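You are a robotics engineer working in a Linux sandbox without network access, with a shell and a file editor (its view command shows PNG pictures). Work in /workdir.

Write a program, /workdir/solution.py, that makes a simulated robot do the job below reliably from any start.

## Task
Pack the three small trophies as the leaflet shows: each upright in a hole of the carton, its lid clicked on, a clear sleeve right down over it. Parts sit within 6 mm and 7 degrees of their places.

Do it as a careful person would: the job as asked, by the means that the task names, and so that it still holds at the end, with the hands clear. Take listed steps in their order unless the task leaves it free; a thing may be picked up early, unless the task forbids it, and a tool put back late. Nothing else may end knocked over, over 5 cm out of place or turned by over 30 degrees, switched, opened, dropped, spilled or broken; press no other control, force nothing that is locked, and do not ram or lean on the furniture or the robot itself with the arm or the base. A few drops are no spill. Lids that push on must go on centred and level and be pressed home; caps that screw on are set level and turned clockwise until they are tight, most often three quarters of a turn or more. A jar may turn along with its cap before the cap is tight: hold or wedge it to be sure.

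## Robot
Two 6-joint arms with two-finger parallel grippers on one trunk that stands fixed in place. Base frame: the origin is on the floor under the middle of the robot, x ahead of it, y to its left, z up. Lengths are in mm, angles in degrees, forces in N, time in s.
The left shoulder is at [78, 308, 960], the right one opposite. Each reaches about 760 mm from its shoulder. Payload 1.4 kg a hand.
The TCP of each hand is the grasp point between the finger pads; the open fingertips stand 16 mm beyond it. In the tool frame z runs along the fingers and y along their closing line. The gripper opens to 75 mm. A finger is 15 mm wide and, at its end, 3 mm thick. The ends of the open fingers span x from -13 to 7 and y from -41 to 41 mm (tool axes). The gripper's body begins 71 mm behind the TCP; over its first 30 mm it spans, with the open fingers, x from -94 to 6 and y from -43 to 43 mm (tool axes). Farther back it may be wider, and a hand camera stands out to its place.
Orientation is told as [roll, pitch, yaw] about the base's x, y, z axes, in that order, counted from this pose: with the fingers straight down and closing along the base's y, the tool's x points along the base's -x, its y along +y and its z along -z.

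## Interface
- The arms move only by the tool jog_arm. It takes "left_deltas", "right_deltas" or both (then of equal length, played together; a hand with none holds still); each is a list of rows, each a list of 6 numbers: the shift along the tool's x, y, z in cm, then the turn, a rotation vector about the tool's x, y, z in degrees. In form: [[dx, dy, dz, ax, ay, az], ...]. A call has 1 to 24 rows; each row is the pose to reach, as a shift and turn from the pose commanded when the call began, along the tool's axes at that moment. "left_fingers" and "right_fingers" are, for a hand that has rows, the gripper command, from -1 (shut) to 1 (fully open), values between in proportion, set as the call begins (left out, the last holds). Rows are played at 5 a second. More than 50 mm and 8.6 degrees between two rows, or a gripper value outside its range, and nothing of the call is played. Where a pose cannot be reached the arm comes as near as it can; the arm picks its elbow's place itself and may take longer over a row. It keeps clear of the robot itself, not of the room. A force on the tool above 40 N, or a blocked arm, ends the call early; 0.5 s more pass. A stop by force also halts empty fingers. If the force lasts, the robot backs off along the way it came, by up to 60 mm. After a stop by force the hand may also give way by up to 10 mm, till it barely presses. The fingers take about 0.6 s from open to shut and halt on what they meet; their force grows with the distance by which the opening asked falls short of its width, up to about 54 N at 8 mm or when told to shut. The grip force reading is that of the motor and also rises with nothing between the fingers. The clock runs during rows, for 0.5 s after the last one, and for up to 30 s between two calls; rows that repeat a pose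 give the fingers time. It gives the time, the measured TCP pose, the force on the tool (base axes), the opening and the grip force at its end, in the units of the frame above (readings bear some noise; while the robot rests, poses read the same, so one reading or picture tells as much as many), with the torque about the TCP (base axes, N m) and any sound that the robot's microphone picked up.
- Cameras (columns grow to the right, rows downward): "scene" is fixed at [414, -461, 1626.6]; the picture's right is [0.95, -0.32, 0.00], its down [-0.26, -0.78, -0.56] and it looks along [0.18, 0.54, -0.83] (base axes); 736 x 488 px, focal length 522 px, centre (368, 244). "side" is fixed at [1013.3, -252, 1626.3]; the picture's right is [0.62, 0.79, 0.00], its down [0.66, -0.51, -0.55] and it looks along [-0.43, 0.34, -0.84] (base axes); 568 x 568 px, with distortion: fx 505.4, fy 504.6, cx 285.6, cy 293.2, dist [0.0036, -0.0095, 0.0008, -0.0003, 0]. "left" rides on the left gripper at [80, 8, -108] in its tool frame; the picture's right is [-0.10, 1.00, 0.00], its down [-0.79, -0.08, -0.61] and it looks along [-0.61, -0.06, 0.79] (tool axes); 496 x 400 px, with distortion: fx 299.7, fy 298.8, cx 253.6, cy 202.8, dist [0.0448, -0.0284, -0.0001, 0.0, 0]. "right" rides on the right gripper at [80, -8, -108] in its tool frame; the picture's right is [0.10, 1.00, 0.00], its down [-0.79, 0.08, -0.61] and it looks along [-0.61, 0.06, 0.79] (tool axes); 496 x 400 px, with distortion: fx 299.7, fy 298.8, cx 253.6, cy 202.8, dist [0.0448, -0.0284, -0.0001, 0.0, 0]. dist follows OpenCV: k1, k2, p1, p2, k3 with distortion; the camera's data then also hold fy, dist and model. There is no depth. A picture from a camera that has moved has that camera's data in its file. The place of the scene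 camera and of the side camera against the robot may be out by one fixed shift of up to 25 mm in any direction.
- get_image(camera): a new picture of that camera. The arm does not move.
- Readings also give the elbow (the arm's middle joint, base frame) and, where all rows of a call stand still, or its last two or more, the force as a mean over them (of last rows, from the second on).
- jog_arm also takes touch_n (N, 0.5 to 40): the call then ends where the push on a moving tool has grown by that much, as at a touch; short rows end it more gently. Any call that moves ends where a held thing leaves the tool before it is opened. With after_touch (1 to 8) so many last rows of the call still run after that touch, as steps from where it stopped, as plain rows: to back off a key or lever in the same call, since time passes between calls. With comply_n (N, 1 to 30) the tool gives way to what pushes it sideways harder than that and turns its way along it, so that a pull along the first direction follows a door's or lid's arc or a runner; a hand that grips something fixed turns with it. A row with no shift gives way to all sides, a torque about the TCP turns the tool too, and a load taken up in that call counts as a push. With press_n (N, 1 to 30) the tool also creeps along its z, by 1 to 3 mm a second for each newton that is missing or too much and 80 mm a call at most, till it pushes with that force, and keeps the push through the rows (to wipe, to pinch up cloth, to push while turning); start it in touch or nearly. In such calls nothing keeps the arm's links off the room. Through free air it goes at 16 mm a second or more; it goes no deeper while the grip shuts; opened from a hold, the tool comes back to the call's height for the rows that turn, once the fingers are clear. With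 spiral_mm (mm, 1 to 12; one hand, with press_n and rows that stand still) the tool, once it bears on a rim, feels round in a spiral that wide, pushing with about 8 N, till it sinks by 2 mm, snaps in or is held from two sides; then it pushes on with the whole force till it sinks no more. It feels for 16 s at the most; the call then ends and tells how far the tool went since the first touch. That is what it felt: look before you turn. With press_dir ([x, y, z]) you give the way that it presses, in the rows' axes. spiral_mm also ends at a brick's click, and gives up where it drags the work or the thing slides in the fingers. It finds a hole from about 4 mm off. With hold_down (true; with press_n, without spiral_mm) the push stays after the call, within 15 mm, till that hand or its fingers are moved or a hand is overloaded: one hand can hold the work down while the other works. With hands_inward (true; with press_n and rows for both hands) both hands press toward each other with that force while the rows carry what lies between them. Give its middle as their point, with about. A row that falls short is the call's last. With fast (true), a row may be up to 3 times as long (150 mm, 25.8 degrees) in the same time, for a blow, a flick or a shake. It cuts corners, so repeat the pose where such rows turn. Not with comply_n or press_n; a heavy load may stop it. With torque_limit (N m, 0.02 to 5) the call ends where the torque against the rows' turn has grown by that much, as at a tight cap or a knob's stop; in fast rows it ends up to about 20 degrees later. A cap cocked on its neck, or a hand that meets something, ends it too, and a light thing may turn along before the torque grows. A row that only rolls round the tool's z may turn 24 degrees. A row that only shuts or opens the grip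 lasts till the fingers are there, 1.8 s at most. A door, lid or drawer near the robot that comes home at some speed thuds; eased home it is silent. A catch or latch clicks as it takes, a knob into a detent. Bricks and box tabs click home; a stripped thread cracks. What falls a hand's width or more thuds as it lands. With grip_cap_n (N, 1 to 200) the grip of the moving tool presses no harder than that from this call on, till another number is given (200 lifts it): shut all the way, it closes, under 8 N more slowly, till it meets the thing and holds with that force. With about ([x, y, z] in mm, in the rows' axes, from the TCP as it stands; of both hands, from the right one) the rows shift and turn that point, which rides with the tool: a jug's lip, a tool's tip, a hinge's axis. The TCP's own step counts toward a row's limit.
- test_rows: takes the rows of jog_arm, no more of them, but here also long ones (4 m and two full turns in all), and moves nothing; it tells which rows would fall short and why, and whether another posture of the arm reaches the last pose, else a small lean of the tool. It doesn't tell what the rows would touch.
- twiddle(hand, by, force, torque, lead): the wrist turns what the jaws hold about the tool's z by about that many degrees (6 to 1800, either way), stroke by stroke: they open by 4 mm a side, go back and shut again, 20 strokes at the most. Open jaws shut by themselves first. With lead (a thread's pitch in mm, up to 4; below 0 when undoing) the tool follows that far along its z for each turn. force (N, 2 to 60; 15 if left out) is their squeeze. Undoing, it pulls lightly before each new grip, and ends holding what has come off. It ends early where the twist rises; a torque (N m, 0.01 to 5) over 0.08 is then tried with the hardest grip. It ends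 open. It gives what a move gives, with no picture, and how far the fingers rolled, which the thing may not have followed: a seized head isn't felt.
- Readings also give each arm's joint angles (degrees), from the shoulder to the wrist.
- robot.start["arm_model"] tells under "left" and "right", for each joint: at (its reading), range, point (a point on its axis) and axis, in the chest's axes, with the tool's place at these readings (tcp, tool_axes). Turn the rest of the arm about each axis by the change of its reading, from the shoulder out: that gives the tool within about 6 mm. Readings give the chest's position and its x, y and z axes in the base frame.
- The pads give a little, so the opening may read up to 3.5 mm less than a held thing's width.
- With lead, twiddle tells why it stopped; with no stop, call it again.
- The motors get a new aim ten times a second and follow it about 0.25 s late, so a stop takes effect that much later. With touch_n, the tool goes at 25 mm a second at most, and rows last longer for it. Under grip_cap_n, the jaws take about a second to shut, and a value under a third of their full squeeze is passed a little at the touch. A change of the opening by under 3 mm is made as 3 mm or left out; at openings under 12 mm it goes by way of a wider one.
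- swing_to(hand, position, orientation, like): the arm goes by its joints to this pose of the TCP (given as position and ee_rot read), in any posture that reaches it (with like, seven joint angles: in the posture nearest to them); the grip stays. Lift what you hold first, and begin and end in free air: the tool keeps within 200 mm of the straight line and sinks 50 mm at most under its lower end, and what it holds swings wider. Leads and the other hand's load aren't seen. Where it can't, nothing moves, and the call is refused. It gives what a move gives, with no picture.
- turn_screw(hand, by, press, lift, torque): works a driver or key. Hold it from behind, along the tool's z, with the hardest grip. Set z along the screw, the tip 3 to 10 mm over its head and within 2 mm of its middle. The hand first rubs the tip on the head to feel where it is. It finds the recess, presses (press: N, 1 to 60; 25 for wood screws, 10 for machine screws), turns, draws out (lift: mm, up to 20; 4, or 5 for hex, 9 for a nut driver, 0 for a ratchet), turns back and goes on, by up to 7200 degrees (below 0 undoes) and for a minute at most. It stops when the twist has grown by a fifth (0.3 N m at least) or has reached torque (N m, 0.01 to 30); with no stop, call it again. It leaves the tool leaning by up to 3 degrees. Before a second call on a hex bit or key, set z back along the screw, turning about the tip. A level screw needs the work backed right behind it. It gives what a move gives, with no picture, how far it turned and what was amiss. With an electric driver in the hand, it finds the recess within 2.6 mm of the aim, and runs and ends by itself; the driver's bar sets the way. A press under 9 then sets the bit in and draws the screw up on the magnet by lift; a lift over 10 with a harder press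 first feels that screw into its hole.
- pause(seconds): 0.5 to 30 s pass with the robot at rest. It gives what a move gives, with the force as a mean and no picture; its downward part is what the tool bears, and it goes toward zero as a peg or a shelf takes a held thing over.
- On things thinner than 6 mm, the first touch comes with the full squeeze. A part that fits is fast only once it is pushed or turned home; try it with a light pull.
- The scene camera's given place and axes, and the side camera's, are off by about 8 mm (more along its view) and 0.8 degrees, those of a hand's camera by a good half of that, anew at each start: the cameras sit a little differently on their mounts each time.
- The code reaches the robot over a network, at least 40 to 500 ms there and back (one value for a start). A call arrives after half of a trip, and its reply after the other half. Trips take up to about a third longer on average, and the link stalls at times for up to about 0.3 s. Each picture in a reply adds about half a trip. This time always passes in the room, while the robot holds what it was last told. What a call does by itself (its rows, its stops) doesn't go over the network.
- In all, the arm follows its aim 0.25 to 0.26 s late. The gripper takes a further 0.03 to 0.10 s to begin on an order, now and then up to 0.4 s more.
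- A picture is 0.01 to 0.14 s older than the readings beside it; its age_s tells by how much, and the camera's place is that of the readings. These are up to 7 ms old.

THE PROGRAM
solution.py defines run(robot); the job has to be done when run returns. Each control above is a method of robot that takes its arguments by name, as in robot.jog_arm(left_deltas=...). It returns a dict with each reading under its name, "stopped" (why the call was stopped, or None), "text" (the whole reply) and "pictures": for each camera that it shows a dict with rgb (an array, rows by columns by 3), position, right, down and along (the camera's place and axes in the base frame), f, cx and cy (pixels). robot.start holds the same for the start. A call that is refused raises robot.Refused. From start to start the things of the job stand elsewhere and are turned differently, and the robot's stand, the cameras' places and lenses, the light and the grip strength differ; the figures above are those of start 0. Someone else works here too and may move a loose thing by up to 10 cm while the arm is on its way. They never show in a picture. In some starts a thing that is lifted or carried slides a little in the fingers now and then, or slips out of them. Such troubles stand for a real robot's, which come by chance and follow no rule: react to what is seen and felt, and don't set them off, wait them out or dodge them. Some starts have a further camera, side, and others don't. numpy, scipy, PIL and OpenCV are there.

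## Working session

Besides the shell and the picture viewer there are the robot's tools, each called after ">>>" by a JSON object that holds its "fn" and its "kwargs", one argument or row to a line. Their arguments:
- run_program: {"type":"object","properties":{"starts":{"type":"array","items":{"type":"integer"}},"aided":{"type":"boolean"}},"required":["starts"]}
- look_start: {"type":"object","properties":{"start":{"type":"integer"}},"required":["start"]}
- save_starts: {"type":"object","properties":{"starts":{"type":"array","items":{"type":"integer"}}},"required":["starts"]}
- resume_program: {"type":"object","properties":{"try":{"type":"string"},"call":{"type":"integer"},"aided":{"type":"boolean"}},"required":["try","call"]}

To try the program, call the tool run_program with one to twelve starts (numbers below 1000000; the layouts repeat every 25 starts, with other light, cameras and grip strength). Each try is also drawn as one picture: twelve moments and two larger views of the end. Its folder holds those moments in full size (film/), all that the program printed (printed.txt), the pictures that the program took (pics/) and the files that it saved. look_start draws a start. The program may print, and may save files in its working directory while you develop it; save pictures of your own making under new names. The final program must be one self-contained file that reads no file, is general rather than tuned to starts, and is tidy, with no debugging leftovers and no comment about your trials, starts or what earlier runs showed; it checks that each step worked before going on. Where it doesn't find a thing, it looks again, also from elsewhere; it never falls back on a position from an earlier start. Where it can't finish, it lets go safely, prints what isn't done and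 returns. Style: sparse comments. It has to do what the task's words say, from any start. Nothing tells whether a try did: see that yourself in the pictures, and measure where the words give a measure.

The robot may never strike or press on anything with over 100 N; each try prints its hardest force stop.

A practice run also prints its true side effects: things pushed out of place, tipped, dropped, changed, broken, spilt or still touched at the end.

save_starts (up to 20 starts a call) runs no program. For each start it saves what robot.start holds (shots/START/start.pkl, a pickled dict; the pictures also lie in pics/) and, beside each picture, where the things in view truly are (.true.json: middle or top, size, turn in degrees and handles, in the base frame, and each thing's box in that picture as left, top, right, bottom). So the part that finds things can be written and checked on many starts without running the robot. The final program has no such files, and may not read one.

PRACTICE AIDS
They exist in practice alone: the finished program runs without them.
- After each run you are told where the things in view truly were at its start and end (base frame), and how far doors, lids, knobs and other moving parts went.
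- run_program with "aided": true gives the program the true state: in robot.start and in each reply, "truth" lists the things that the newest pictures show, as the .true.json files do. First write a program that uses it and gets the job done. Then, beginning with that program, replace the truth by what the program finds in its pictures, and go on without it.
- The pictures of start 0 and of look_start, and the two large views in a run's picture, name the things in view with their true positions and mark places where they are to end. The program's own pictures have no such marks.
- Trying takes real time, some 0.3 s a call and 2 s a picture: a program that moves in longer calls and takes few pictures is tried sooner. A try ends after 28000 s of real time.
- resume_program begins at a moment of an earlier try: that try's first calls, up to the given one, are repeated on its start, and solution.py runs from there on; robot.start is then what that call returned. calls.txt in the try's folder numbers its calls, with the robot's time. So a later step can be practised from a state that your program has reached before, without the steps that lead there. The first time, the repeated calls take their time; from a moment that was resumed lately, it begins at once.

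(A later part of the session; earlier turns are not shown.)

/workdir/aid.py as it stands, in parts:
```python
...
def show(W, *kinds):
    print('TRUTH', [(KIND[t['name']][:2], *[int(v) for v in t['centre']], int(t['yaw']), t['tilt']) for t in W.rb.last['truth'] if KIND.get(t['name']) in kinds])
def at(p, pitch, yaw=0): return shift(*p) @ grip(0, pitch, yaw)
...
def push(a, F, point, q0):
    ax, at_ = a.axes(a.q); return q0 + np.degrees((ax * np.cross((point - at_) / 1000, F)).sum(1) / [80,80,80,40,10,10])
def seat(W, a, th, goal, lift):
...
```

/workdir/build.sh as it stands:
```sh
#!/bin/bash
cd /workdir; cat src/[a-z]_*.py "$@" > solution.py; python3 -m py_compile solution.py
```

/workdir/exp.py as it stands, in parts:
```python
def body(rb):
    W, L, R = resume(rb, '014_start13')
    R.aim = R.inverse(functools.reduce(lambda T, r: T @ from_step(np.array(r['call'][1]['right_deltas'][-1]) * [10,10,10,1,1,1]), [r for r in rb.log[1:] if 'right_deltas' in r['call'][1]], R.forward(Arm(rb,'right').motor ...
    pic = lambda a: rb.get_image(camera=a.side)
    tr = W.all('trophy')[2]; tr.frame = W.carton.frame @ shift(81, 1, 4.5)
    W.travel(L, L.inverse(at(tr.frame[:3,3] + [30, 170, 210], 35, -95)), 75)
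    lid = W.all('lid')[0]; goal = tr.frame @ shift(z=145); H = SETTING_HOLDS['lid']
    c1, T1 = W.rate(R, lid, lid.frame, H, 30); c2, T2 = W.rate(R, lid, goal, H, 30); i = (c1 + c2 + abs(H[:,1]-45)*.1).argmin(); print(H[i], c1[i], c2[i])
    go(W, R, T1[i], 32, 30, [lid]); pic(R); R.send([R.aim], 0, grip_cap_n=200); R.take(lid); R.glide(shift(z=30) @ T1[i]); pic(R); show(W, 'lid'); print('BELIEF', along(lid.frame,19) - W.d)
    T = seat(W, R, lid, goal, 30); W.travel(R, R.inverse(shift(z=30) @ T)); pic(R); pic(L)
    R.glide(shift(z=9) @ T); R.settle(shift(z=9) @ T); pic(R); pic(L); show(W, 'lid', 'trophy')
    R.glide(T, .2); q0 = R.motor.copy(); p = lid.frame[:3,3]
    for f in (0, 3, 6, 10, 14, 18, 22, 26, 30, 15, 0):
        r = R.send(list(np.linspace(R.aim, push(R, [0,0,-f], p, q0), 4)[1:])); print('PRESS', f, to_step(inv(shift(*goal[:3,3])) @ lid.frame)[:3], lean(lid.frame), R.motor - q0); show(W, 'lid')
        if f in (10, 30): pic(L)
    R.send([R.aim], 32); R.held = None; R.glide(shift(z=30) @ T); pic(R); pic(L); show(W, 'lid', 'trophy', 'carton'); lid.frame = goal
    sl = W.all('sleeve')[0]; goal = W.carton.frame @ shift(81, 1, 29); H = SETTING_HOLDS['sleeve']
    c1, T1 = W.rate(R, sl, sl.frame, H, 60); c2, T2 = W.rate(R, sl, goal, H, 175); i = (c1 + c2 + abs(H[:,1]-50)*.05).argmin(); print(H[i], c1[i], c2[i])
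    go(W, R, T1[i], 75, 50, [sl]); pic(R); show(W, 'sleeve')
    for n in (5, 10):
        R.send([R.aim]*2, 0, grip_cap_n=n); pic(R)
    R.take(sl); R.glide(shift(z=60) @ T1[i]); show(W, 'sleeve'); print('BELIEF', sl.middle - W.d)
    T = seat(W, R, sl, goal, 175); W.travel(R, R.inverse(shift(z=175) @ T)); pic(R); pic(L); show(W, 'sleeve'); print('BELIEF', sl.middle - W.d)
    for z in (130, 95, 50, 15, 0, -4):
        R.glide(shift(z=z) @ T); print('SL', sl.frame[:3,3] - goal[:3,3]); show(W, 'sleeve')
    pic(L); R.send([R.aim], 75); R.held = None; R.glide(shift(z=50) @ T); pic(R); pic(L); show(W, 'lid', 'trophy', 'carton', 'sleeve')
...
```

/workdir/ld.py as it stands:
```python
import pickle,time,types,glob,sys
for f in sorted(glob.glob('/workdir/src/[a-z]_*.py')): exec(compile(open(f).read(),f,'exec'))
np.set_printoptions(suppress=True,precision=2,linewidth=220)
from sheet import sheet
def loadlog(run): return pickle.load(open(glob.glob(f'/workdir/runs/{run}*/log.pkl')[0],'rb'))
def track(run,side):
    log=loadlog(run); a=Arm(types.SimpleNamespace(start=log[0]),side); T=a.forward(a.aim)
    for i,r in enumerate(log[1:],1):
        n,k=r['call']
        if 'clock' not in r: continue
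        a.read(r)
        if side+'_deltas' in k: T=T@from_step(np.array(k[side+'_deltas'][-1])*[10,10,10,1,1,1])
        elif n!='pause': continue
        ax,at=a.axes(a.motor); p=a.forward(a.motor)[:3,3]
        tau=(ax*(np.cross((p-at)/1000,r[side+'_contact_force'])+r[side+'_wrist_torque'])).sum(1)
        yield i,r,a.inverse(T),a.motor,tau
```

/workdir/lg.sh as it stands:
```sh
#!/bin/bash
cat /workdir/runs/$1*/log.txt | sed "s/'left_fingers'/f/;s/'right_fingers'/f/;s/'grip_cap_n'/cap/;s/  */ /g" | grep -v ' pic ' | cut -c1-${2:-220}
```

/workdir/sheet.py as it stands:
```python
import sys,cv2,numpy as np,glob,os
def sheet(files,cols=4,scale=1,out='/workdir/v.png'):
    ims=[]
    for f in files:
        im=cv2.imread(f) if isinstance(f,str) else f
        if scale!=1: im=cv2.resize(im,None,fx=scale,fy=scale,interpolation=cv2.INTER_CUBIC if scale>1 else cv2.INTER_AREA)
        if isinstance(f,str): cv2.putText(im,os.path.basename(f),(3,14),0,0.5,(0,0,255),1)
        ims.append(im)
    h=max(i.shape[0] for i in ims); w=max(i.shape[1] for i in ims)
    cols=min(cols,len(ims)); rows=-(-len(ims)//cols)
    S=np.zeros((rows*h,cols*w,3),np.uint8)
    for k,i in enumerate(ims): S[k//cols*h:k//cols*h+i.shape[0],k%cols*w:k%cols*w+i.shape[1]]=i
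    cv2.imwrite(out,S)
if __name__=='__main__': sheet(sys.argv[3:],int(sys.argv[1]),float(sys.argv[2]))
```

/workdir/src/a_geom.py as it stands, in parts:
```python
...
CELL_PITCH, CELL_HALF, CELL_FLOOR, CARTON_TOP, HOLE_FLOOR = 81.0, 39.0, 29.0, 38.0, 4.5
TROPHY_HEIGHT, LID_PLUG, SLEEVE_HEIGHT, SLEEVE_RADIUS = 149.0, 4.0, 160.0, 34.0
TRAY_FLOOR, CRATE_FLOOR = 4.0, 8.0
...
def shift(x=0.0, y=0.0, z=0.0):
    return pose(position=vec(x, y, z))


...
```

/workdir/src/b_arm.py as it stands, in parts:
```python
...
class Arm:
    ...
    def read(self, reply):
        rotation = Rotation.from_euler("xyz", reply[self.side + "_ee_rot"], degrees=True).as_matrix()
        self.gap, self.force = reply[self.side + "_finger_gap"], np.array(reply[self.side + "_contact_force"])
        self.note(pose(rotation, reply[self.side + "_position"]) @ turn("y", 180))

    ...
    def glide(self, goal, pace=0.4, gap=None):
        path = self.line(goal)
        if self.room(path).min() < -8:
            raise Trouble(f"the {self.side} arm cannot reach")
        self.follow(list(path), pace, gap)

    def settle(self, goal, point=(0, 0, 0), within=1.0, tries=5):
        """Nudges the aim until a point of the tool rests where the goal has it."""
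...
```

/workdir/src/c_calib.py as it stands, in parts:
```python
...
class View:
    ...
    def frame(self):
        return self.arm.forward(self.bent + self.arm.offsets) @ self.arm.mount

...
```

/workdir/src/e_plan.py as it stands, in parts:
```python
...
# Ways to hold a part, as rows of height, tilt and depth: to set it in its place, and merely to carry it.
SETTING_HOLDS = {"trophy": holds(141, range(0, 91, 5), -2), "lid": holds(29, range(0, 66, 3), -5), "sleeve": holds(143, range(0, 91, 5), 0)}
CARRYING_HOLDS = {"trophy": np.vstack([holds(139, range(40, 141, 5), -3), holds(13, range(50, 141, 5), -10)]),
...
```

```bash
cd /workdir && ./lg.sh 015 200; python3 sheet.py 6 0.65 $(ls runs/015_start13*/pics/*.png | tail -19)
```

```text
['stopped', 'text', 'clock', 'left_position', 'left_ee_rot', 'left_contact_force', 'left_wrist_torque', 'left_finger_gap', 'left_finger_force', 'left_joint angles', 'left_elbow', 'right_position', 'ri
 #39 t=57.3 l 7 {f: 1.0} p [407.5, 83.3, 949.9] F [-0.3, 0.4, -1.1] gap 74.9 0.0 
[29. 45. -5.] 0.638404554919325 0.9214937366353861
go [ 36.78 23.5 139. 0.14 132.2 65.04] room 25.99849308125505 clear 19.27207793864204
 #40 t=61.5 r 13 {f: -0.15} p [336.7, -168.8, 786.6] F [-1.9, -3.7, 1.6] gap 32.3 0.1 
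 #41 t=63.0 r 4 p [357.3, -181.1, 769.8] F [-1.5, 0.7, 3.1] gap 32.3 0.5 
 #42 t=63.9 r 1 p [359.6, -182.4, 769.4] F [-3.1, -1.2, 5.0] gap 32.3 0.1 
 #43 t=64.9 r 1 p [359.7, -181.7, 769.1] F [-3.9, -2.4, 6.8] gap 32.6 0.0 
 #44 t=65.8 r 1 p [359.3, -181.1, 769.1] F [0.2, -0.9, 5.0] gap 32.6 0.4 
 #45 t=66.8 r 1 p [359.0, -180.7, 769.0] F [1.6, 0.0, 4.6] gap 32.3 0.5 
 #46 t=67.7 r 1 p [358.8, -180.7, 768.8] F [0.2, -0.2, 5.0] gap 32.3 0.4 
 err [-2.36 1.77 0.5 -0.2 -0.6 0.49]
 #48 t=69.2 r 1 {cap: 200, f: -1.0} p [361.9, -182.1, 772.6] F [-0.7, -0.3, 8.2] gap 12.5 55.9 
 #49 t=71.0 r 5 p [356.0, -181.8, 797.1] F [0.3, 0.2, -1.5] gap 13.1 55.5 
TRUTH [('li', 367, -189, 783, -84, 2), ('li', 455, -185, 761, -89, 0), ('li', 545, -184, 761, -89, 0)]
BELIEF [ 358.56 -186.26 785.76]
 #51 t=76.1 r 19 p [378.3, -73.6, 956.1] F [2.0, 0.1, -0.6] gap 12.8 56.5 
 #54 t=78.1 r 3 p [378.9, -75.0, 934.2] F [0.1, 0.4, 0.6] gap 12.8 55.6 
TRUTH [('tr', 432, 394, 767, 168, 85), ('tr', 429, 313, 767, 5, 85), ('tr', 380, -76, 817, 127, 0), ('li', 386, -72, 914, -14, 0), ('li', 455, -185, 761, -89, 0), ('li', 545, -184, 761, -89, 0)]
 #57 t=80.1 r 3 p [381.4, -72.9, 929.6] F [-0.4, 1.2, 0.9] gap 12.8 55.6 
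 #58 t=81.4 r 3 p [382.0, -72.7, 930.0] F [0.8, 0.9, 1.2] gap 12.8 55.6 
PRESS 0 [3.48 2.72 4.24] 1.2765070024158027 [-0.01 -0.04 0.15 -0.41 0.05 0.08]
TRUTH [('li', 390, -69, 910, -14, 2), ('li', 455, -185, 761, -89, 0), ('li', 545, -184, 761, -89, 0)]
 #59 t=82.8 r 3 p [381.6, -72.2, 929.3] F [2.9, 2.2, 1.3] gap 12.8 56.6 
PRESS 3 [3. 3.32 3.51] 1.2788298319662263 [-0.08 0.04 0.24 -0.57 -0.32 0.09]
TRUTH [('li', 389, -69, 910, -14, 2), ('li', 455, -185, 761, -89, 0), ('li', 545, -184, 761, -89, 0)]
 #60 t=84.1 r 3 p [382.1, -70.8, 928.6] F [-1.2, -1.1, 3.7] gap 12.8 55.6 
PRESS 6 [3.89 4.55 2.74] 1.5832709297592187 [-0.01 0.26 0.42 -1.26 -0.46 0.09]
TRUTH [('li', 390, -67, 910, -13, 2), ('li', 455, -185, 761, -89, 0), ('li', 545, -184, 761, -89, 0)]
 #61 t=85.6 r 3 p [382.3, -68.0, 927.9] F [2.8, 0.8, 5.9] gap 12.8 55.8 
PRESS 10 [5.17 6.85 1.91] 2.41701535997984 [ 0.24 0.41 1.02 -2.81 -0.54 0.42]
TRUTH [('li', 392, -65, 910, -13, 3), ('li', 455, -185, 761, -89, 0), ('li', 545, -184, 761, -89, 0)]
 #63 t=87.2 r 3 p [385.3, -65.5, 926.3] F [-1.3, -0.2, 7.9] gap 12.8 56.3 
PRESS 14 [ 7.85 11.07 0.11] 3.476182751835127 [ 0.05 1.09 1.5 -4.95 -1.1 0.54]
TRUTH [('li', 394, -60, 909, -13, 4), ('li', 455, -185, 761, -89, 0), ('li', 545, -184, 761, -89, 0)]
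 #64 t=88.6 r 3 p [385.9, -64.0, 924.0] F [-3.0, -0.2, 10.0] gap 12.8 56.2 
PRESS 18 [ 8.64 13.06 -2.29] 4.1651681864152525 [ 0.05 1.46 2.19 -6.61 -1.32 0.87]
TRUTH [('li', 396, -58, 908, -13, 6), ('li', 455, -185, 761, -89, 0), ('li', 545, -184, 761, -89, 0)]
 #65 t=89.9 r 3 p [387.0, -61.8, 922.8] F [-2.4, 0.0, 13.3] gap 12.8 56.5 
PRESS 22 [10.12 15.12 -3.57] 4.556005991332272 [ 0.14 1.98 2.22 -7.48 -1.44 1.17]
TRUTH [('li', 398, -55, 908, -13, 6), ('li', 455, -185, 761, -89, 0), ('li', 545, -184, 761, -89, 0)]
 #66 t=91.2 r 3 p [387.5, -60.8, 921.5] F [-2.0, 0.5, 16.1] gap 12.8 56.2 
PRESS 26 [10.83 16.46 -4.93] 5.092275660847804 [ 0.14 2.21 2.72 -8.72 -1.59 1.31]
TRUTH [('li', 399, -54, 907, -13, 7), ('li', 455, -185, 761, -89, 0), ('li', 545, -184, 761, -89, 0)]
 #67 t=92.6 r 3 p [386.0, -60.8, 915.6] F [-1.1, 0.1, 17.3] gap 12.8 56.1 
PRESS 30 [ 9.27 15.75 -10.78] 4.617385626651275 [ 0.26 2.88 3.16 -9.23 -1.54 1.54]
TRUTH [('li', 399, -53, 907, -13, 7), ('li', 455, -185, 761, -89, 0), ('li', 545, -184, 761, -89, 0)]
 #69 t=94.3 r 3 p [388.0, -62.7, 925.2] F [0.0, 0.9, 5.1] gap 12.8 56.7 
PRESS 15 [10.47 14.49 -1.11] 4.004604323919293 [ 0.07 1.92 1.28 -5.97 -1.22 0.93]
TRUTH [('li', 397, -57, 908, -13, 5), ('li', 455, -185, 761, -89, 0), ('li', 545, -184, 761, -89, 0)]
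 #70 t=95.6 r 3 p [383.0, -68.5, 930.1] F [-2.6, -3.0, -3.3] gap 12.8 56.0 
PRESS 0 [5.33 6.49 4.18] 1.9207604331580783 [ 0.21 0.43 0.09 -1.41 -0.35 0.37]
TRUTH [('li', 391, -65, 910, -13, 2), ('li', 455, -185, 761, -89, 0), ('li', 545, -184, 761, -89, 0)]
 #71 t=96.7 r 1 {f: -0.15} p [383.4, -70.0, 930.3] F [0.4, 1.2, -0.9] gap 32.0 0.0 
 #72 t=98.3 r 4 p [377.4, -73.9, 954.6] F [-1.8, -2.6, -2.3] gap 32.0 0.0 
TRUTH [('ca', 386, 1, 757, -93, 0), ('tr', 432, 394, 767, 168, 85), ('tr', 429, 313, 767, 5, 85), ('tr', 379, -76, 817, 126, 0), ('li', 389, -68, 910, -13, 0), ('li', 455, -185, 761, -89, 0), ('li', 5
[143. 50. 0.] 0.49420939753897664 0.7498093191850004
go [ 23.26 -5.69 142.29 19.58 135.36 58.19] room 22.707422388873397 clear 28.692588124669143
 #75 t=103.1 r 15 {f: 1.0} p [319.6, -246.9, 905.9] F [4.7, 2.9, 0.8] gap 74.9 0.0 
 #76 t=105.3 r 7 p [349.5, -276.8, 877.1] F [0.1, 0.9, 1.6] gap 74.9 0.1 
 err [-0.26 0.24 0.37 -0.13 0.08 0.03]
TRUTH [('sl', 355, -280, 822, -90, 0), ('sl', 457, -277, 822, -89, 0), ('sl', 559, -275, 822, -89, 0)]
 #78 t=107.0 r 2 {cap: 5, f: -1.0} p [349.7, -277.0, 876.6] F [-1.9, 0.2, 1.0] gap 73.0 4.8 
 #80 t=109.0 r 2 {cap: 10, f: -1.0} p [349.6, -276.7, 876.6] F [-0.5, 0.3, 0.6] gap 72.6 9.8 
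 #82 t=111.4 r 7 p [348.0, -276.0, 936.3] F [-1.6, -0.4, -4.0] gap 72.6 10.4 
TRUTH [('sl', 352, -281, 882, -90, 0), ('sl', 457, -277, 822, -89, 0), ('sl', 559, -275, 822, -89, 0)]
BELIEF [ 353.44 -278.87 881.85]
 #83 t=116.3 r 19 p [376.6, -76.2, 1081.9] F [-1.7, -0.7, -1.7] gap 72.6 10.6 
TRUTH [('sl', 379, -79, 1022, -9, 1), ('sl', 457, -277, 822, -89, 0), ('sl', 559, -275, 822, -89, 0)]
BELIEF [ 379.83 -79.64 1019.03]
 #86 t=118.7 r 5 p [378.1, -77.5, 1039.6] F [1.8, 0.8, 0.6] gap 72.6 10.7 
SL [ -1.22 0.58 129.65]
TRUTH [('sl', 380, -78, 979, -9, 1), ('sl', 457, -277, 822, -89, 0), ('sl', 559, -275, 822, -89, 0)]
 #87 t=120.3 r 4 p [377.6, -77.0, 1002.6] F [3.4, 1.3, 2.5] gap 72.6 9.8 
SL [-1.64 -0. 92.67]
TRUTH [('sl', 381, -79, 942, -9, 1), ('sl', 457, -277, 822, -89, 0), ('sl', 559, -275, 822, -89, 0)]
 #88 t=122.0 r 5 p [394.5, -65.8, 990.9] F [0.7, 0.4, 5.2] gap 72.6 10.1 
SL [29.49 22.47 80.94]
TRUTH [('sl', 395, -69, 932, -8, 4), ('sl', 457, -277, 822, -89, 0), ('sl', 559, -275, 822, -89, 0)]
 #89 t=124.4 r 8 p [408.8, -54.9, 987.3] F [0.0, 0.3, 8.7] gap 72.6 9.7 
Traceback (most recent call last):
 File "solution.py", line 694, in run
 try: body(rb)
 ~~~~^^^^
 File "solution.py", line 759, in body
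 R.glide(shift(z=z) @ T); print('SL', sl.frame[:3,3] - goal[:3,3]); show(W, 'sleeve')
 ~~~~~~~^^^^^^^^^^^^^^^^
 File "solution.py", line 303, in glide
 self.follow(list(path), pace, gap)
 ~~~~~~~~~~~^^^^^^^^^^^^^^^^^^^^^^^
 File "solution.py", line 291, in follow
 raise Trouble(f"the {self.side} arm was held up ({reply['stopped']})")
<run_path>.Trouble: the right arm was held up (None)
```

View /workdir/v.png

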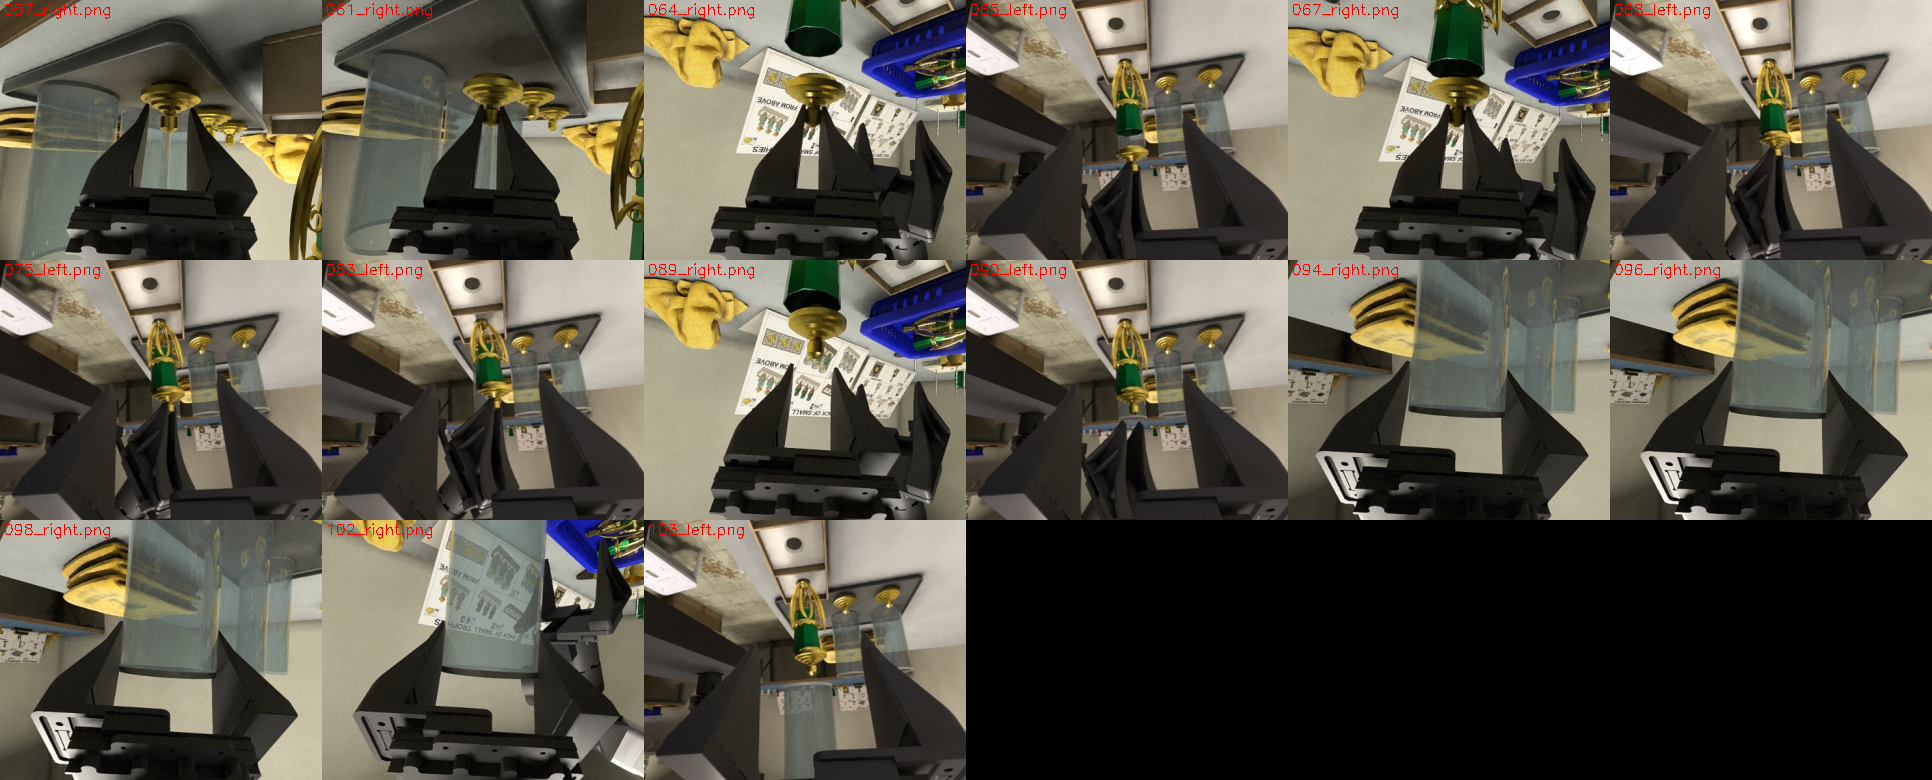

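```bash
cd /workdir && python3 - <<'E'
exec(open('/workdir/ld.py').read())
for i,r,aim,m,tau in track('015','right'):
    if 56<i<72 or i>86 or 30<i<35: print(i,'e',aim-m,'tau',-tau,'K',-tau/np.radians(aim-m))
for i,r,aim,m,tau in track('009','left'):
    if 10<i<14 or 18<i<26: print(i,'e',aim-m,'tau',-tau,'K',-tau/np.radians(aim-m))
for i,r,aim,m,tau in track('009','right'):
    if i>100: print(i,'e',aim-m,'tau',-tau,'K',-tau/np.radians(aim-m))
E
```

```text
31 e [ 0.05  0.86  0.55 -0.25 -0.42 -0.33] tau [ 0.26  1.26  0.98  0.16 -0.01 -0.04] K [306.42  84.24 101.87 -36.6    0.89   7.74]
32 e [ 0.04  1.07  0.98 -0.88 -0.42 -0.33] tau [ 0.58  2.26  1.83  0.32 -0.11 -0.03] K [762.46 121.1  106.93 -20.58  15.25   5.46]
33 e [ 0.05  1.36  1.06 -0.65 -0.49 -0.34] tau [ 0.31  3.14  2.95  0.86  0.05 -0.04] K [381.78 132.66 159.46 -76.03  -5.52   7.43]
34 e [ 0.05  0.47  0.35  0.02 -0.2  -0.26] tau [ 0.48  0.94  1.01  0.33 -0.23  0.11] K [ 552.7   114.6   163.89 1220.03   64.24  -23.6 ]
57 e [-0.1   0.53  0.33  0.43 -0.25 -0.08] tau [-0.44  0.32  0.42  0.18  0.16 -0.06] K [257.    34.82  72.83  23.85 -37.03  45.89]
58 e [ 0.01  0.04 -0.15  0.41 -0.05 -0.08] tau [-0.08  0.45  0.77  0.37  0.03 -0.03] K [-440.75  622.44 -301.07   51.95  -26.49   23.34]
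59 e [ 0.08  0.75  0.57  1.21  0.31 -0.07] tau [-0.07  0.52  1.49  0.8   0.01  0.03] K [-49.57  39.48 151.06  38.14   2.25 -27.31]
60 e [ 0.01  1.32  1.2   2.53  0.44 -0.04] tau [ 0.08  1.26  0.87  0.21  0.02 -0.03] K [648.29  54.6   41.67   4.67   2.67  50.56]
61 e [-0.24  2.23  1.66  4.93  0.52 -0.31] tau [0.22 2.28 3.07 1.43 0.05 0.09] K [-53.15  58.78 105.82  16.58   5.06 -16.  ]
63 e [-0.05  2.6   2.25  7.94  1.04 -0.35] tau [-0.2   2.97  2.71  1.08  0.14 -0.08] K [226.54  65.53  69.01   7.82   7.84  12.56]
64 e [-0.05  3.28  2.59 10.43  1.25 -0.55] tau [-0.51  3.73  3.1   1.2   0.3  -0.23] K [566.93  65.18  68.52   6.58  13.6   23.86]
65 e [-0.14  3.81  3.59 12.17  1.35 -0.74] tau [-0.45  5.06  4.57  1.89  0.31 -0.24] K [182.77  76.14  72.84   8.88  13.31  18.42]
66 e [-0.14  4.63  4.1  14.21  1.48 -0.77] tau [-0.61  6.17  5.83  2.49  0.42 -0.18] K [247.84  76.29  81.45  10.02  16.34  13.24]
67 e [-0.26  5.02  4.69 15.59  1.42 -0.87] tau [-0.23  6.66  6.4   2.77  0.28 -0.2 ] K [50.33 75.97 78.15 10.19 11.46 13.01]
69 e [-0.07  2.03  2.62  9.14  1.15 -0.59] tau [-0.31  2.15  2.3   1.11  0.21 -0.08] K [240.77  60.67  50.35   6.93  10.49   7.4 ]
70 e [-0.21 -0.43 -0.09  1.41  0.35 -0.37] tau [ 0.36 -1.26 -2.31 -1.14 -0.06 -0.06] K [ -97.24  169.02 1460.3   -46.38  -10.58    9.83]
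71 e [ 0.01 -0.37  0.05  1.01  0.41 -0.22] tau [-0.33 -0.22  0.04  0.13  0.13  0.  ] K [-1698.28    33.83    41.28     7.51    18.37    -1.06]
87 e [-0.18  0.35 -0.32  0.13 -0.04 -0.22] tau [ 0.28  0.65  1.68  0.93 -0.12  0.13] K [ -89.87  105.95 -304.12  406.82  182.55  -33.67]
88 e [-0.11  1.46  1.5   4.37  0.04 -0.2 ] tau [ 0.07  1.92  2.33  1.01 -0.03 -0.01] K [-38.2   75.44  88.65  13.22 -47.09   2.2 ]
89 e [-0.12  2.65  2.73  8.6   0.36 -0.17] tau [-0.09  3.41  3.7   1.66  0.06  0.  ] K [44.5  73.66 77.46 11.03  8.68 -1.42]
11 e [-0.09  1.72 -0.06 -1.37 -0.22 -0.02] tau [-0.01  2.09 -1.08 -1.44  0.12 -0.01] K [   9.35   69.68 1109.54   60.3   -31.21   17.36]
12 e [-0.06  2.05 -0.14 -1.51 -0.26 -0.09] tau [-0.23  2.25  0.16 -0.52  0.08  0.  ] K [224.52  62.8  -68.52  19.75 -18.83  -1.43]
13 e [-0.02  2.31 -0.12 -1.79 -0.24 -0.05] tau [ 0.19  2.72 -0.05 -0.81 -0.01  0.06] K [-578.05   67.25   23.87   25.99    2.87  -67.7 ]
19 e [-0.09  3.09  1.43 -4.61 -0.45 -0.09] tau [ 0.22  4.85  2.54 -0.37 -0.22  0.1 ] K [-144.88   89.96  101.69    4.58   27.65  -64.43]
20 e [ 0.08  3.57  1.89 -5.72 -0.63 -0.14] tau [-0.46  5.66  3.29 -0.29  0.23 -0.17] K [-337.88   90.7    99.64    2.95  -21.23   71.29]
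21 e [ 0.13  4.27  1.94 -6.3  -0.54  0.01] tau [-0.1   6.53  3.26 -0.68  0.08 -0.11] K [ -42.93   87.53   96.38    6.2    -8.94 -714.04]
22 e [-0.05  4.25  1.99 -6.31 -0.56 -0.17] tau [ 0.16  6.06  3.11 -0.6  -0.13  0.04] K [-167.68   81.78   89.48    5.43   13.34  -12.71]
24 e [ 0.17  4.27  2.06 -6.16 -0.35 -0.06] tau [-0.33  5.96  2.26 -1.2   0.1  -0.21] K [-111.83   79.95   62.81   11.2   -16.25  197.23]
25 e [ 0.08  4.32  2.13 -5.51 -1.08 -0.28] tau [-0.36  5.93  2.58 -0.7  -0.52  0.  ] K [-250.04   78.67   69.59    7.31   27.26   -0.39]
108 e [ 0.05  3.96  2.12  0.86 -3.01  0.6 ] tau [-0.14  4.5   2.51 -0.28 -0.43  0.12] K [-165.8    65.15   67.97  -18.42    8.28   11.14]
109 e [-0.56  7.77  3.87 -2.75 -7.63 -0.06] tau [-0.55  9.99  5.28 -0.41 -1.2  -0.06] K [56.34 73.65 78.18  8.59  9.03 54.19]
```

```bash
cd /workdir
sed -i 's/\[80,80,80,40,10,10\]/[80,80,80,10,10,10]/' aid.py; sed -i 's/holds(29, range(0, 66, 3), -5)/holds(32, range(0, 66, 3), -8)/' src/e_plan.py; sed -i 's/160.0, 34.0/160.0, 36.5/' src/a_geom.py
python3 - <<'E'
s=open('/workdir/exp.py').read()
s=s.replace("    R.glide(T, .2); q0 = R.motor.copy(); p = lid.frame[:3,3]\n","""    for dx, dy in [(5,0),(3,0),(-3,0),(0,3),(0,-3),(0,0)]:
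        U = shift(dx,dy,9) @ T; R.glide(U); R.settle(U, within=.7); show(W, 'lid', 'trophy'); print('OFF', dx, dy, lid.frame[:3,3]-goal[:3,3]); R.glide(shift(z=-12) @ U, .2); print('   ->', lid.frame[:3,3]-goal[:3,3]); show(W, 'lid', 'trophy')
    q0 = R.motor.copy(); p = lid.frame[:3,3]
""").replace("(0, 3, 6, 10, 14, 18, 22, 26, 30, 15, 0)","(3, 6, 9, 12, 15, 18, 21, 24, 16, 8, 0)").replace("f in (10, 30)","f in (3, 24)")
open('/workdir/exp.py','w').write(s)
E
sed -i "s/if KIND.get(t\['name'\]) in kinds\]/if KIND.get(t['name']) in kinds and (t['centre'][2] > 772 or 'carton' in t['name'])]/" aid.py; ./build.sh dev.py aid.py exp.py
```

```text
(no output)
```

>>> {"fn": "resume_program", "kwargs": {
  "try": "014_start13",
  "call": 36,
  "aided": true
}}

```text
start 13: the program ran to its end; ended at 167 s after 92 calls; force stops 0; side effects: none; picture: runs/016_start13/film.png
truly, at the start (base frame, mm): three-cell carton middle [385.0, 1.0, 757.0], turned -93.0 degrees; small trophy middle [431.0, 394.0, 767.0], turned 168.0 degrees; clear sleeve middle [355.0, -279.0, 822.0], turned -89.0 degrees; small trophy middle [429.0, 313.0, 767.0], turned 5.0 degrees; clear sleeve middle [457.0, -277.0, 822.0], turned -89.0 degrees; small trophy middle [422.0, 232.0, 767.0], turned -175.0 degrees; clear sleeve middle [559.0, -275.0, 822.0], turned -89.0 degrees; small lid middle [365.0, -187.0, 761.0], turned -89.0 degrees; small lid middle [455.0, -185.0, 761.0], turned -89.0 degrees; small lid middle [545.0, -184.0, 761.0], turned -89.0 degrees; small crate middle [428.0, 313.0, 768.0], turned -93.0 degrees; champion plate middle [363.0, 543.0, 773.0], turned -90.0 degrees; slotted block middle [363.0, 543.0, 753.0], turned -90.0 degrees; two-handled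 cup middle [463.0, 534.0, 774.0], turned -90.0 degrees; sleeve tray middle [456.0, -237.0, 744.0], turned -89.0 degrees; folded yellow t-shirt middle [484.0, -487.0, 790.0], turned -90.0 degrees
truly, at the end (base frame, mm): three-cell carton middle [386.0, 1.0, 757.0], turned -93.0 degrees; small trophy middle [432.0, 394.0, 767.0], turned 168.0 degrees; clear sleeve middle [385.0, -77.0, 844.0], turned -13.0 degrees; small trophy middle [429.0, 313.0, 767.0], turned 5.0 degrees; clear sleeve middle [457.0, -277.0, 822.0], turned -89.0 degrees; small trophy middle [381.0, -75.0, 817.0], turned 126.0 degrees; clear sleeve middle [559.0, -275.0, 822.0], turned -89.0 degrees; small lid middle [384.0, -75.0, 908.0], turned -20.0 degrees; small lid middle [455.0, -185.0, 761.0], turned -89.0 degrees; small lid middle [545.0, -184.0, 761.0], turned -89.0 degrees; sleeve tray middle [456.0, -237.0, 744.0], turned -89.0 degrees; small crate middle [428.0, 313.0, 768.0], turned -94.0 degrees; packing leaflet middle [785.0, 230.0, 871.0], turned -90.0 degrees; yellow t-shirt middle [785.0, -110.0, 770.0], its own corners (two of the hem, then the upper outer ends) [[706.0, -115.0, 740.0], [778.0, -107.0, 740.0], [835.0, -209.0, 739.0], [730.0, -34.0, 739.0]], the middle of its top edge [869.0, -132.0, 743.0], 20% lying open
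```

```bash
cd /workdir && ./lg.sh 016 170 | grep -v '^ #[56][0-9].* r [123] p'; python3 sheet.py 6 0.55 $(ls runs/016_start13*/pics/*.png | tail -18)
```

```text
['stopped', 'text', 'clock', 'left_position', 'left_ee_rot', 'left_contact_force', 'left_wrist_torque', 'left_finger_gap', 'left_finger_force', 'left_joint angles', 'left
 #39 t=57.3 l 7 {f: 1.0} p [407.5, 83.3, 949.9] F [-0.3, 0.4, -1.1] gap 74.9 0.0 
[32. 45. -8.] 0.6314239330879645 0.6699290838841603
go [ 37.2 22.29 138.89 1.82 132.32 65.58] room 26.107460397420112 clear 19.507525995935907
 #40 t=61.3 r 12 {f: -0.15} p [335.0, -168.1, 792.0] F [0.1, 0.1, 1.3] gap 32.3 0.1 
 #41 t=62.9 r 4 p [353.1, -181.6, 771.0] F [-1.6, 1.8, 3.0] gap 32.3 0.1 
 #42 t=63.9 r 1 p [355.0, -181.1, 771.5] F [-2.3, -1.9, 0.2] gap 32.3 0.1 
 err [ 0.39 0.04 0.93 0.06 -0.18 0.09]
 #44 t=65.4 r 1 {cap: 200, f: -1.0} p [358.2, -181.1, 774.9] F [-1.8, -0.9, 2.6] gap 13.1 56.1 
 #45 t=66.9 r 4 p [353.4, -180.8, 802.0] F [0.5, -0.4, -3.3] gap 13.1 55.9 
TRUTH [('li', 362, -187, 788, -90, 1)]
BELIEF [ 360.72 -188.05 788.38]
 #47 t=72.1 r 19 p [373.2, -77.0, 955.9] F [2.9, 1.0, 1.7] gap 13.1 55.9 
TRUTH [('tr', 380, -76, 817, 127, 0), ('li', 379, -77, 915, -19, 0)]
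TRUTH [('tr', 380, -76, 817, 127, 0), ('li', 385, -78, 915, -19, 0)]
OFF 5 0 [ 4.71 -0.64 8.07]
 #64 t=86.8 r 4 p [382.4, -75.0, 929.1] F [-0.7, -1.3, 2.0] gap 13.1 55.8 
 -> [8.08 2.29 1.25]
TRUTH [('tr', 381, -75, 817, 127, 2), ('li', 388, -74, 909, -19, 2)]
 #70 t=92.9 r 1 p [379.2, -77.7, 937.9] F [0.1, 0.9, 1.7] gap 13.1 55.9 
TRUTH [('tr', 380, -76, 817, 127, 0), ('li', 383, -76, 918, -19, 1)]
OFF 3 0 [ 3.34 0.43 10.16]
 #71 t=94.2 r 3 p [381.3, -74.8, 929.5] F [0.1, 0.0, 1.1] gap 13.1 55.8 
 -> [6.64 2.57 1.68]
TRUTH [('tr', 382, -75, 817, 127, 2), ('li', 386, -74, 910, -19, 1)]
 #72 t=95.6 r 3 p [371.2, -76.5, 935.8] F [-3.7, -3.3, -2.4] gap 13.1 56.1 
 #73 t=96.5 r 1 p [372.7, -76.3, 937.4] F [0.9, 0.7, 0.3] gap 13.1 56.1 
 #74 t=97.4 r 1 p [372.3, -76.9, 937.9] F [2.3, 1.8, 0.9] gap 13.1 56.0 
 #75 t=98.3 r 1 p [372.3, -76.9, 937.9] F [0.9, 0.4, -0.7] gap 13.1 56.0 
 #76 t=99.3 r 1 p [372.2, -77.7, 936.6] F [0.4, 0.8, 0.5] gap 13.1 55.5 
TRUTH [('tr', 380, -76, 817, 127, 0), ('li', 376, -77, 917, -20, 1)]
OFF -3 0 [-3.24 -0.32 9.05]
 #77 t=101.0 r 4 p [376.4, -74.8, 931.2] F [0.6, 1.7, 4.1] gap 13.1 55.6 
 -> [1.45 3.92 3.46]
TRUTH [('tr', 383, -74, 817, 127, 3), ('li', 381, -73, 912, -19, 2)]
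 #78 t=102.1 r 2 p [374.1, -75.8, 934.8] F [-2.2, -1.1, -2.6] gap 13.1 56.0 
 #79 t=103.0 r 1 p [376.1, -73.2, 937.0] F [-1.0, -1.1, -1.1] gap 13.1 56.5 
 #80 t=103.9 r 1 p [375.8, -72.9, 937.1] F [0.2, 0.2, -0.4] gap 13.1 56.1 
 #81 t=104.9 r 1 p [375.6, -73.7, 936.2] F [3.9, 2.5, -0.1] gap 13.1 55.8 
TRUTH [('tr', 380, -76, 817, 127, 0), ('li', 380, -74, 916, -19, 0)]
OFF 0 3 [0.68 2.81 8.59]
 #82 t=106.2 r 3 p [378.7, -71.0, 930.9] F [-3.7, -3.0, 1.1] gap 13.1 56.0 
 -> [4.33 6.89 3.12]
TRUTH [('tr', 382, -74, 817, 127, 3), ('li', 384, -70, 911, -19, 2)]
 #83 t=107.5 r 3 p [375.5, -81.8, 935.4] F [-0.7, 1.4, -1.4] gap 13.1 55.6 
 #84 t=108.5 r 1 p [375.6, -80.9, 938.7] F [1.6, 0.3, 0.1] gap 13.1 56.0 
 #85 t=109.4 r 1 p [375.7, -80.4, 938.7] F [-1.7, -1.1, -0.6] gap 13.1 56.3 
 #86 t=110.3 r 1 p [376.0, -79.8, 938.0] F [0.7, -0.6, 1.0] gap 13.1 56.4 
 #87 t=111.2 r 1 p [375.1, -79.9, 935.8] F [-5.2, -2.9, -0.8] gap 13.1 56.6 
TRUTH [('tr', 380, -76, 817, 127, 0), ('li', 380, -80, 916, -19, 1)]
OFF 0 -3 [ 0.21 -3.32 8.16]
 #88 t=112.6 r 3 p [376.5, -79.0, 925.5] F [0.2, -1.1, 2.3] gap 13.1 56.3 
 -> [ 1.66 -2.35 -2.18]
TRUTH [('tr', 379, -76, 817, 127, 0), ('li', 381, -79, 906, -19, 1)]
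 #89 t=113.9 r 3 p [374.7, -76.8, 934.9] F [0.3, -0.8, -1.5] gap 13.1 56.4 
 #90 t=114.9 r 1 p [374.9, -76.7, 937.4] F [-1.2, -1.1, -1.9] gap 13.1 55.8 
TRUTH [('tr', 380, -76, 817, 127, 0), ('li', 380, -77, 917, -19, 0)]
OFF 0 0 [-0.03 -0.16 9.78]
 #91 t=116.4 r 4 p [377.9, -74.9, 930.3] F [-4.6, -2.2, 0.1] gap 13.1 55.8 
 -> [3.33 3.02 2.54]
TRUTH [('tr', 382, -75, 817, 127, 2), ('li', 383, -74, 911, -19, 2)]
 #92 t=117.7 r 3 p [376.4, -74.4, 929.7] F [-1.3, 0.8, 3.7] gap 13.1 56.4 
PRESS 3 [1.61 3.55 1.92] 1.3607768840526393 [ 0. -0.03 0.04 0.22 -0.41 0.05]
TRUTH [('li', 381, -73, 910, -19, 2)]
 #94 t=119.4 r 3 p [373.0, -73.8, 928.3] F [-0.1, 0.8, 7.4] gap 13.1 55.8 
PRESS 6 [-2.03 4.09 0.51] 1.4021869672240064 [ 0.05 -0.25 0.39 0.41 -1.05 0.32]
TRUTH [('li', 377, -71, 909, -18, 2)]
 #95 t=120.8 r 3 p [369.3, -72.4, 926.5] F [0.8, 0.6, 8.2] gap 13.1 56.3 
PRESS 9 [-6.28 5.25 -1.29] 1.9534847738146304 [ 0.16 -0.12 0.23 1.27 -1.76 0.94]
TRUTH [('li', 374, -70, 908, -18, 3)]
 #96 t=122.1 r 3 p [365.8, -71.4, 924.5] F [-0.6, 0.2, 12.3] gap 13.1 56.1 
PRESS 12 [-10.41 6.35 -3.28] 2.7003794135468255 [ 0.26 -0.09 0.34 1.72 -2.39 1.32]
TRUTH [('li', 371, -68, 907, -18, 3)]
 #97 t=123.5 r 3 p [364.3, -71.0, 923.1] F [-1.3, 0.2, 15.2] gap 13.1 55.9 
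PRESS 15 [-12.26 6.87 -4.67] 3.213351549258318 [ 0.26 0. 0.44 1.81 -2.71 1.65]
TRUTH [('li', 370, -67, 907, -18, 4)]
 #98 t=124.8 r 3 p [363.5, -70.7, 921.8] F [-0.8, 0.9, 17.1] gap 13.1 56.4 
PRESS 18 [-13.27 7.05 -5.94] 3.2924918764175706 [ 0.41 0.18 0.42 1.95 -2.59 1.74]
TRUTH [('li', 370, -66, 907, -18, 4)]
 #99 t=126.1 r 3 p [361.1, -72.5, 916.0] F [-0.5, 2.8, 17.8] gap 13.1 56.6 
PRESS 21 [-16.34 4.94 -11.65] 3.7074861747456334 [ 0.37 0.57 0.94 1.94 -2.62 1.75]
TRUTH [('li', 370, -67, 907, -18, 3)]
 #100 t=127.5 r 3 p [360.4, -72.6, 915.2] F [-1.1, 0.1, 19.0] gap 13.1 56.2 
PRESS 24 [-17.42 4.98 -12.43] 4.029669210155813 [ 0.33 0.68 0.87 2.2 -2.8 1.85]
TRUTH [('li', 370, -67, 907, -18, 4)]
 #102 t=129.2 r 3 p [364.1, -71.4, 922.8] F [0.9, 1.8, 14.1] gap 13.1 56.0 
PRESS 16 [-13.42 7.48 -4.96] 3.368298483308043 [ 0.2 0.05 0.35 2.06 -2.78 1.66]
TRUTH [('li', 370, -67, 907, -18, 4)]
 #103 t=130.7 r 3 p [366.8, -70.8, 926.1] F [2.8, 4.0, 7.6] gap 13.1 55.9 
PRESS 8 [-9.8 8.02 -1.7 ] 2.822688549827595 [ 0.28 -0.2 0.31 1.44 -2.27 1.55]
TRUTH [('li', 371, -68, 907, -18, 3)]
 #104 t=132.1 r 3 p [376.0, -74.2, 930.6] F [-4.7, -2.0, -2.0] gap 13.1 55.9 
PRESS 0 [0.65 4.94 2.79] 1.7552673357437327 [-0.09 -0.29 0.26 -0.02 -0.75 0.14]
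TRUTH [('li', 380, -72, 911, -19, 2)]
 #105 t=133.2 r 1 {f: -0.15} p [376.1, -73.8, 930.8] F [0.8, 0.3, 0.0] gap 32.0 0.2 
 #106 t=134.8 r 4 p [374.8, -77.8, 957.2] F [0.1, -0.6, -0.9] gap 32.0 0.1 
TRUTH [('ca', 386, 1, 757, -93, 0), ('tr', 380, -77, 817, 126, 0), ('li', 382, -78, 908, -20, 16)]
[143. 50. 0.] 0.5288793141136188 0.7498093191850004
go [ 23.26 -5.69 142.29 19.58 135.36 58.19] room 22.707422388873397 clear 26.192588124669143
 #109 t=139.6 r 15 {f: 1.0} p [319.7, -249.7, 907.2] F [-0.1, -1.6, 0.2] gap 74.9 0.0 
 #110 t=141.7 r 7 p [348.7, -276.8, 876.6] F [1.1, 4.5, 0.9] gap 74.9 0.0 
 err [ 0.37 -0.28 0.22 0.24 -0.07 0.02]
TRUTH [('sl', 354, -282, 822, -91, 0), ('sl', 457, -277, 822, -89, 0), ('sl', 559, -275, 822, -89, 0)]
 #112 t=143.4 r 2 {cap: 5, f: -1.0} p [349.5, -277.6, 876.1] F [0.2, 1.1, 0.7] gap 73.0 4.3 
 #114 t=144.9 r 2 {cap: 10, f: -1.0} p [349.5, -276.8, 876.1] F [2.2, 0.4, 1.2] gap 72.6 10.3 
 #116 t=147.4 r 7 p [347.0, -276.6, 935.1] F [0.7, -0.4, -1.1] gap 72.6 10.4 
TRUTH [('sl', 352, -283, 881, -91, 0), ('sl', 457, -277, 822, -89, 0), ('sl', 559, -275, 822, -89, 0)]
BELIEF [ 352.7 -278.83 881.16]
 #117 t=152.7 r 21 p [377.8, -77.5, 1083.4] F [-0.4, 0.0, -0.5] gap 72.6 10.3 
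TRUTH [('sl', 381, -79, 1023, -9, 1), ('sl', 457, -277, 822, -89, 0), ('sl', 559, -275, 822, -89, 0)]
BELIEF [ 381.11 -80.44 1020.93]
 #120 t=155.1 r 5 p [378.7, -78.1, 1037.2] F [4.3, 4.5, 4.3] gap 72.6 10.1 
SL [ -1.32 -1.01 127.77]
TRUTH [('sl', 381, -79, 977, -9, 1), ('sl', 457, -277, 822, -89, 0), ('sl', 559, -275, 822, -89, 0)]
 #121 t=156.7 r 4 p [378.1, -78.1, 1003.1] F [-0.5, 0.5, 0.2] gap 72.6 10.5 
SL [-2.72 -1.72 93.72]
TRUTH [('sl', 381, -79, 943, -9, 1), ('sl', 457, -277, 822, -89, 0), ('sl', 559, -275, 822, -89, 0)]
 #122 t=158.4 r 5 p [377.7, -78.7, 957.9] F [-0.3, -0.4, 1.9] gap 72.3 9.3 
SL [-2.73 -2.95 48.51]
TRUTH [('sl', 381, -79, 896, -13, 2), ('sl', 457, -277, 822, -89, 0), ('sl', 559, -275, 822, -89, 0)]
 #123 t=159.9 r 4 p [378.0, -78.0, 922.1] F [-0.3, -0.4, 1.6] gap 72.3 8.9 
SL [-2.78 -2.63 12.68]
TRUTH [('sl', 382, -79, 860, -13, 2), ('sl', 457, -277, 822, -89, 0), ('sl', 559, -275, 822, -89, 0)]
 #124 t=161.3 r 3 p [379.0, -78.2, 907.9] F [-2.5, -1.1, 0.7] gap 72.3 8.9 
SL [-2.38 -2.15 -1.57]
TRUTH [('sl', 383, -78, 846, -13, 2), ('sl', 457, -277, 822, -89, 0), ('sl', 559, -275, 822, -89, 0)]
 #125 t=162.6 r 2 p [381.0, -76.7, 906.9] F [-1.1, -0.7, 4.2] gap 72.3 8.8 
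SL [ 1.34 -0.38 -2.67]
TRUTH [('sl', 384, -77, 845, -13, 1), ('sl', 457, -277, 822, -89, 0), ('sl', 559, -275, 822, -89, 0)]
 #127 t=164.4 r 1 {f: 1.0} p [380.7, -76.6, 905.1] F [-0.9, 0.2, 1.8] gap 74.9 0.0 
 #128 t=166.5 r 7 p [379.0, -77.2, 958.8] F [-0.1, 0.9, -1.5] gap 74.9 0.1 
TRUTH [('ca', 386, 1, 757, -93, 0), ('sl', 385, -77, 844, -13, 0), ('sl', 457, -277, 822, -89, 0), ('tr', 381, -75, 817, 126, 1), ('sl', 559, -275, 822, -89, 0), ('li', 3
```

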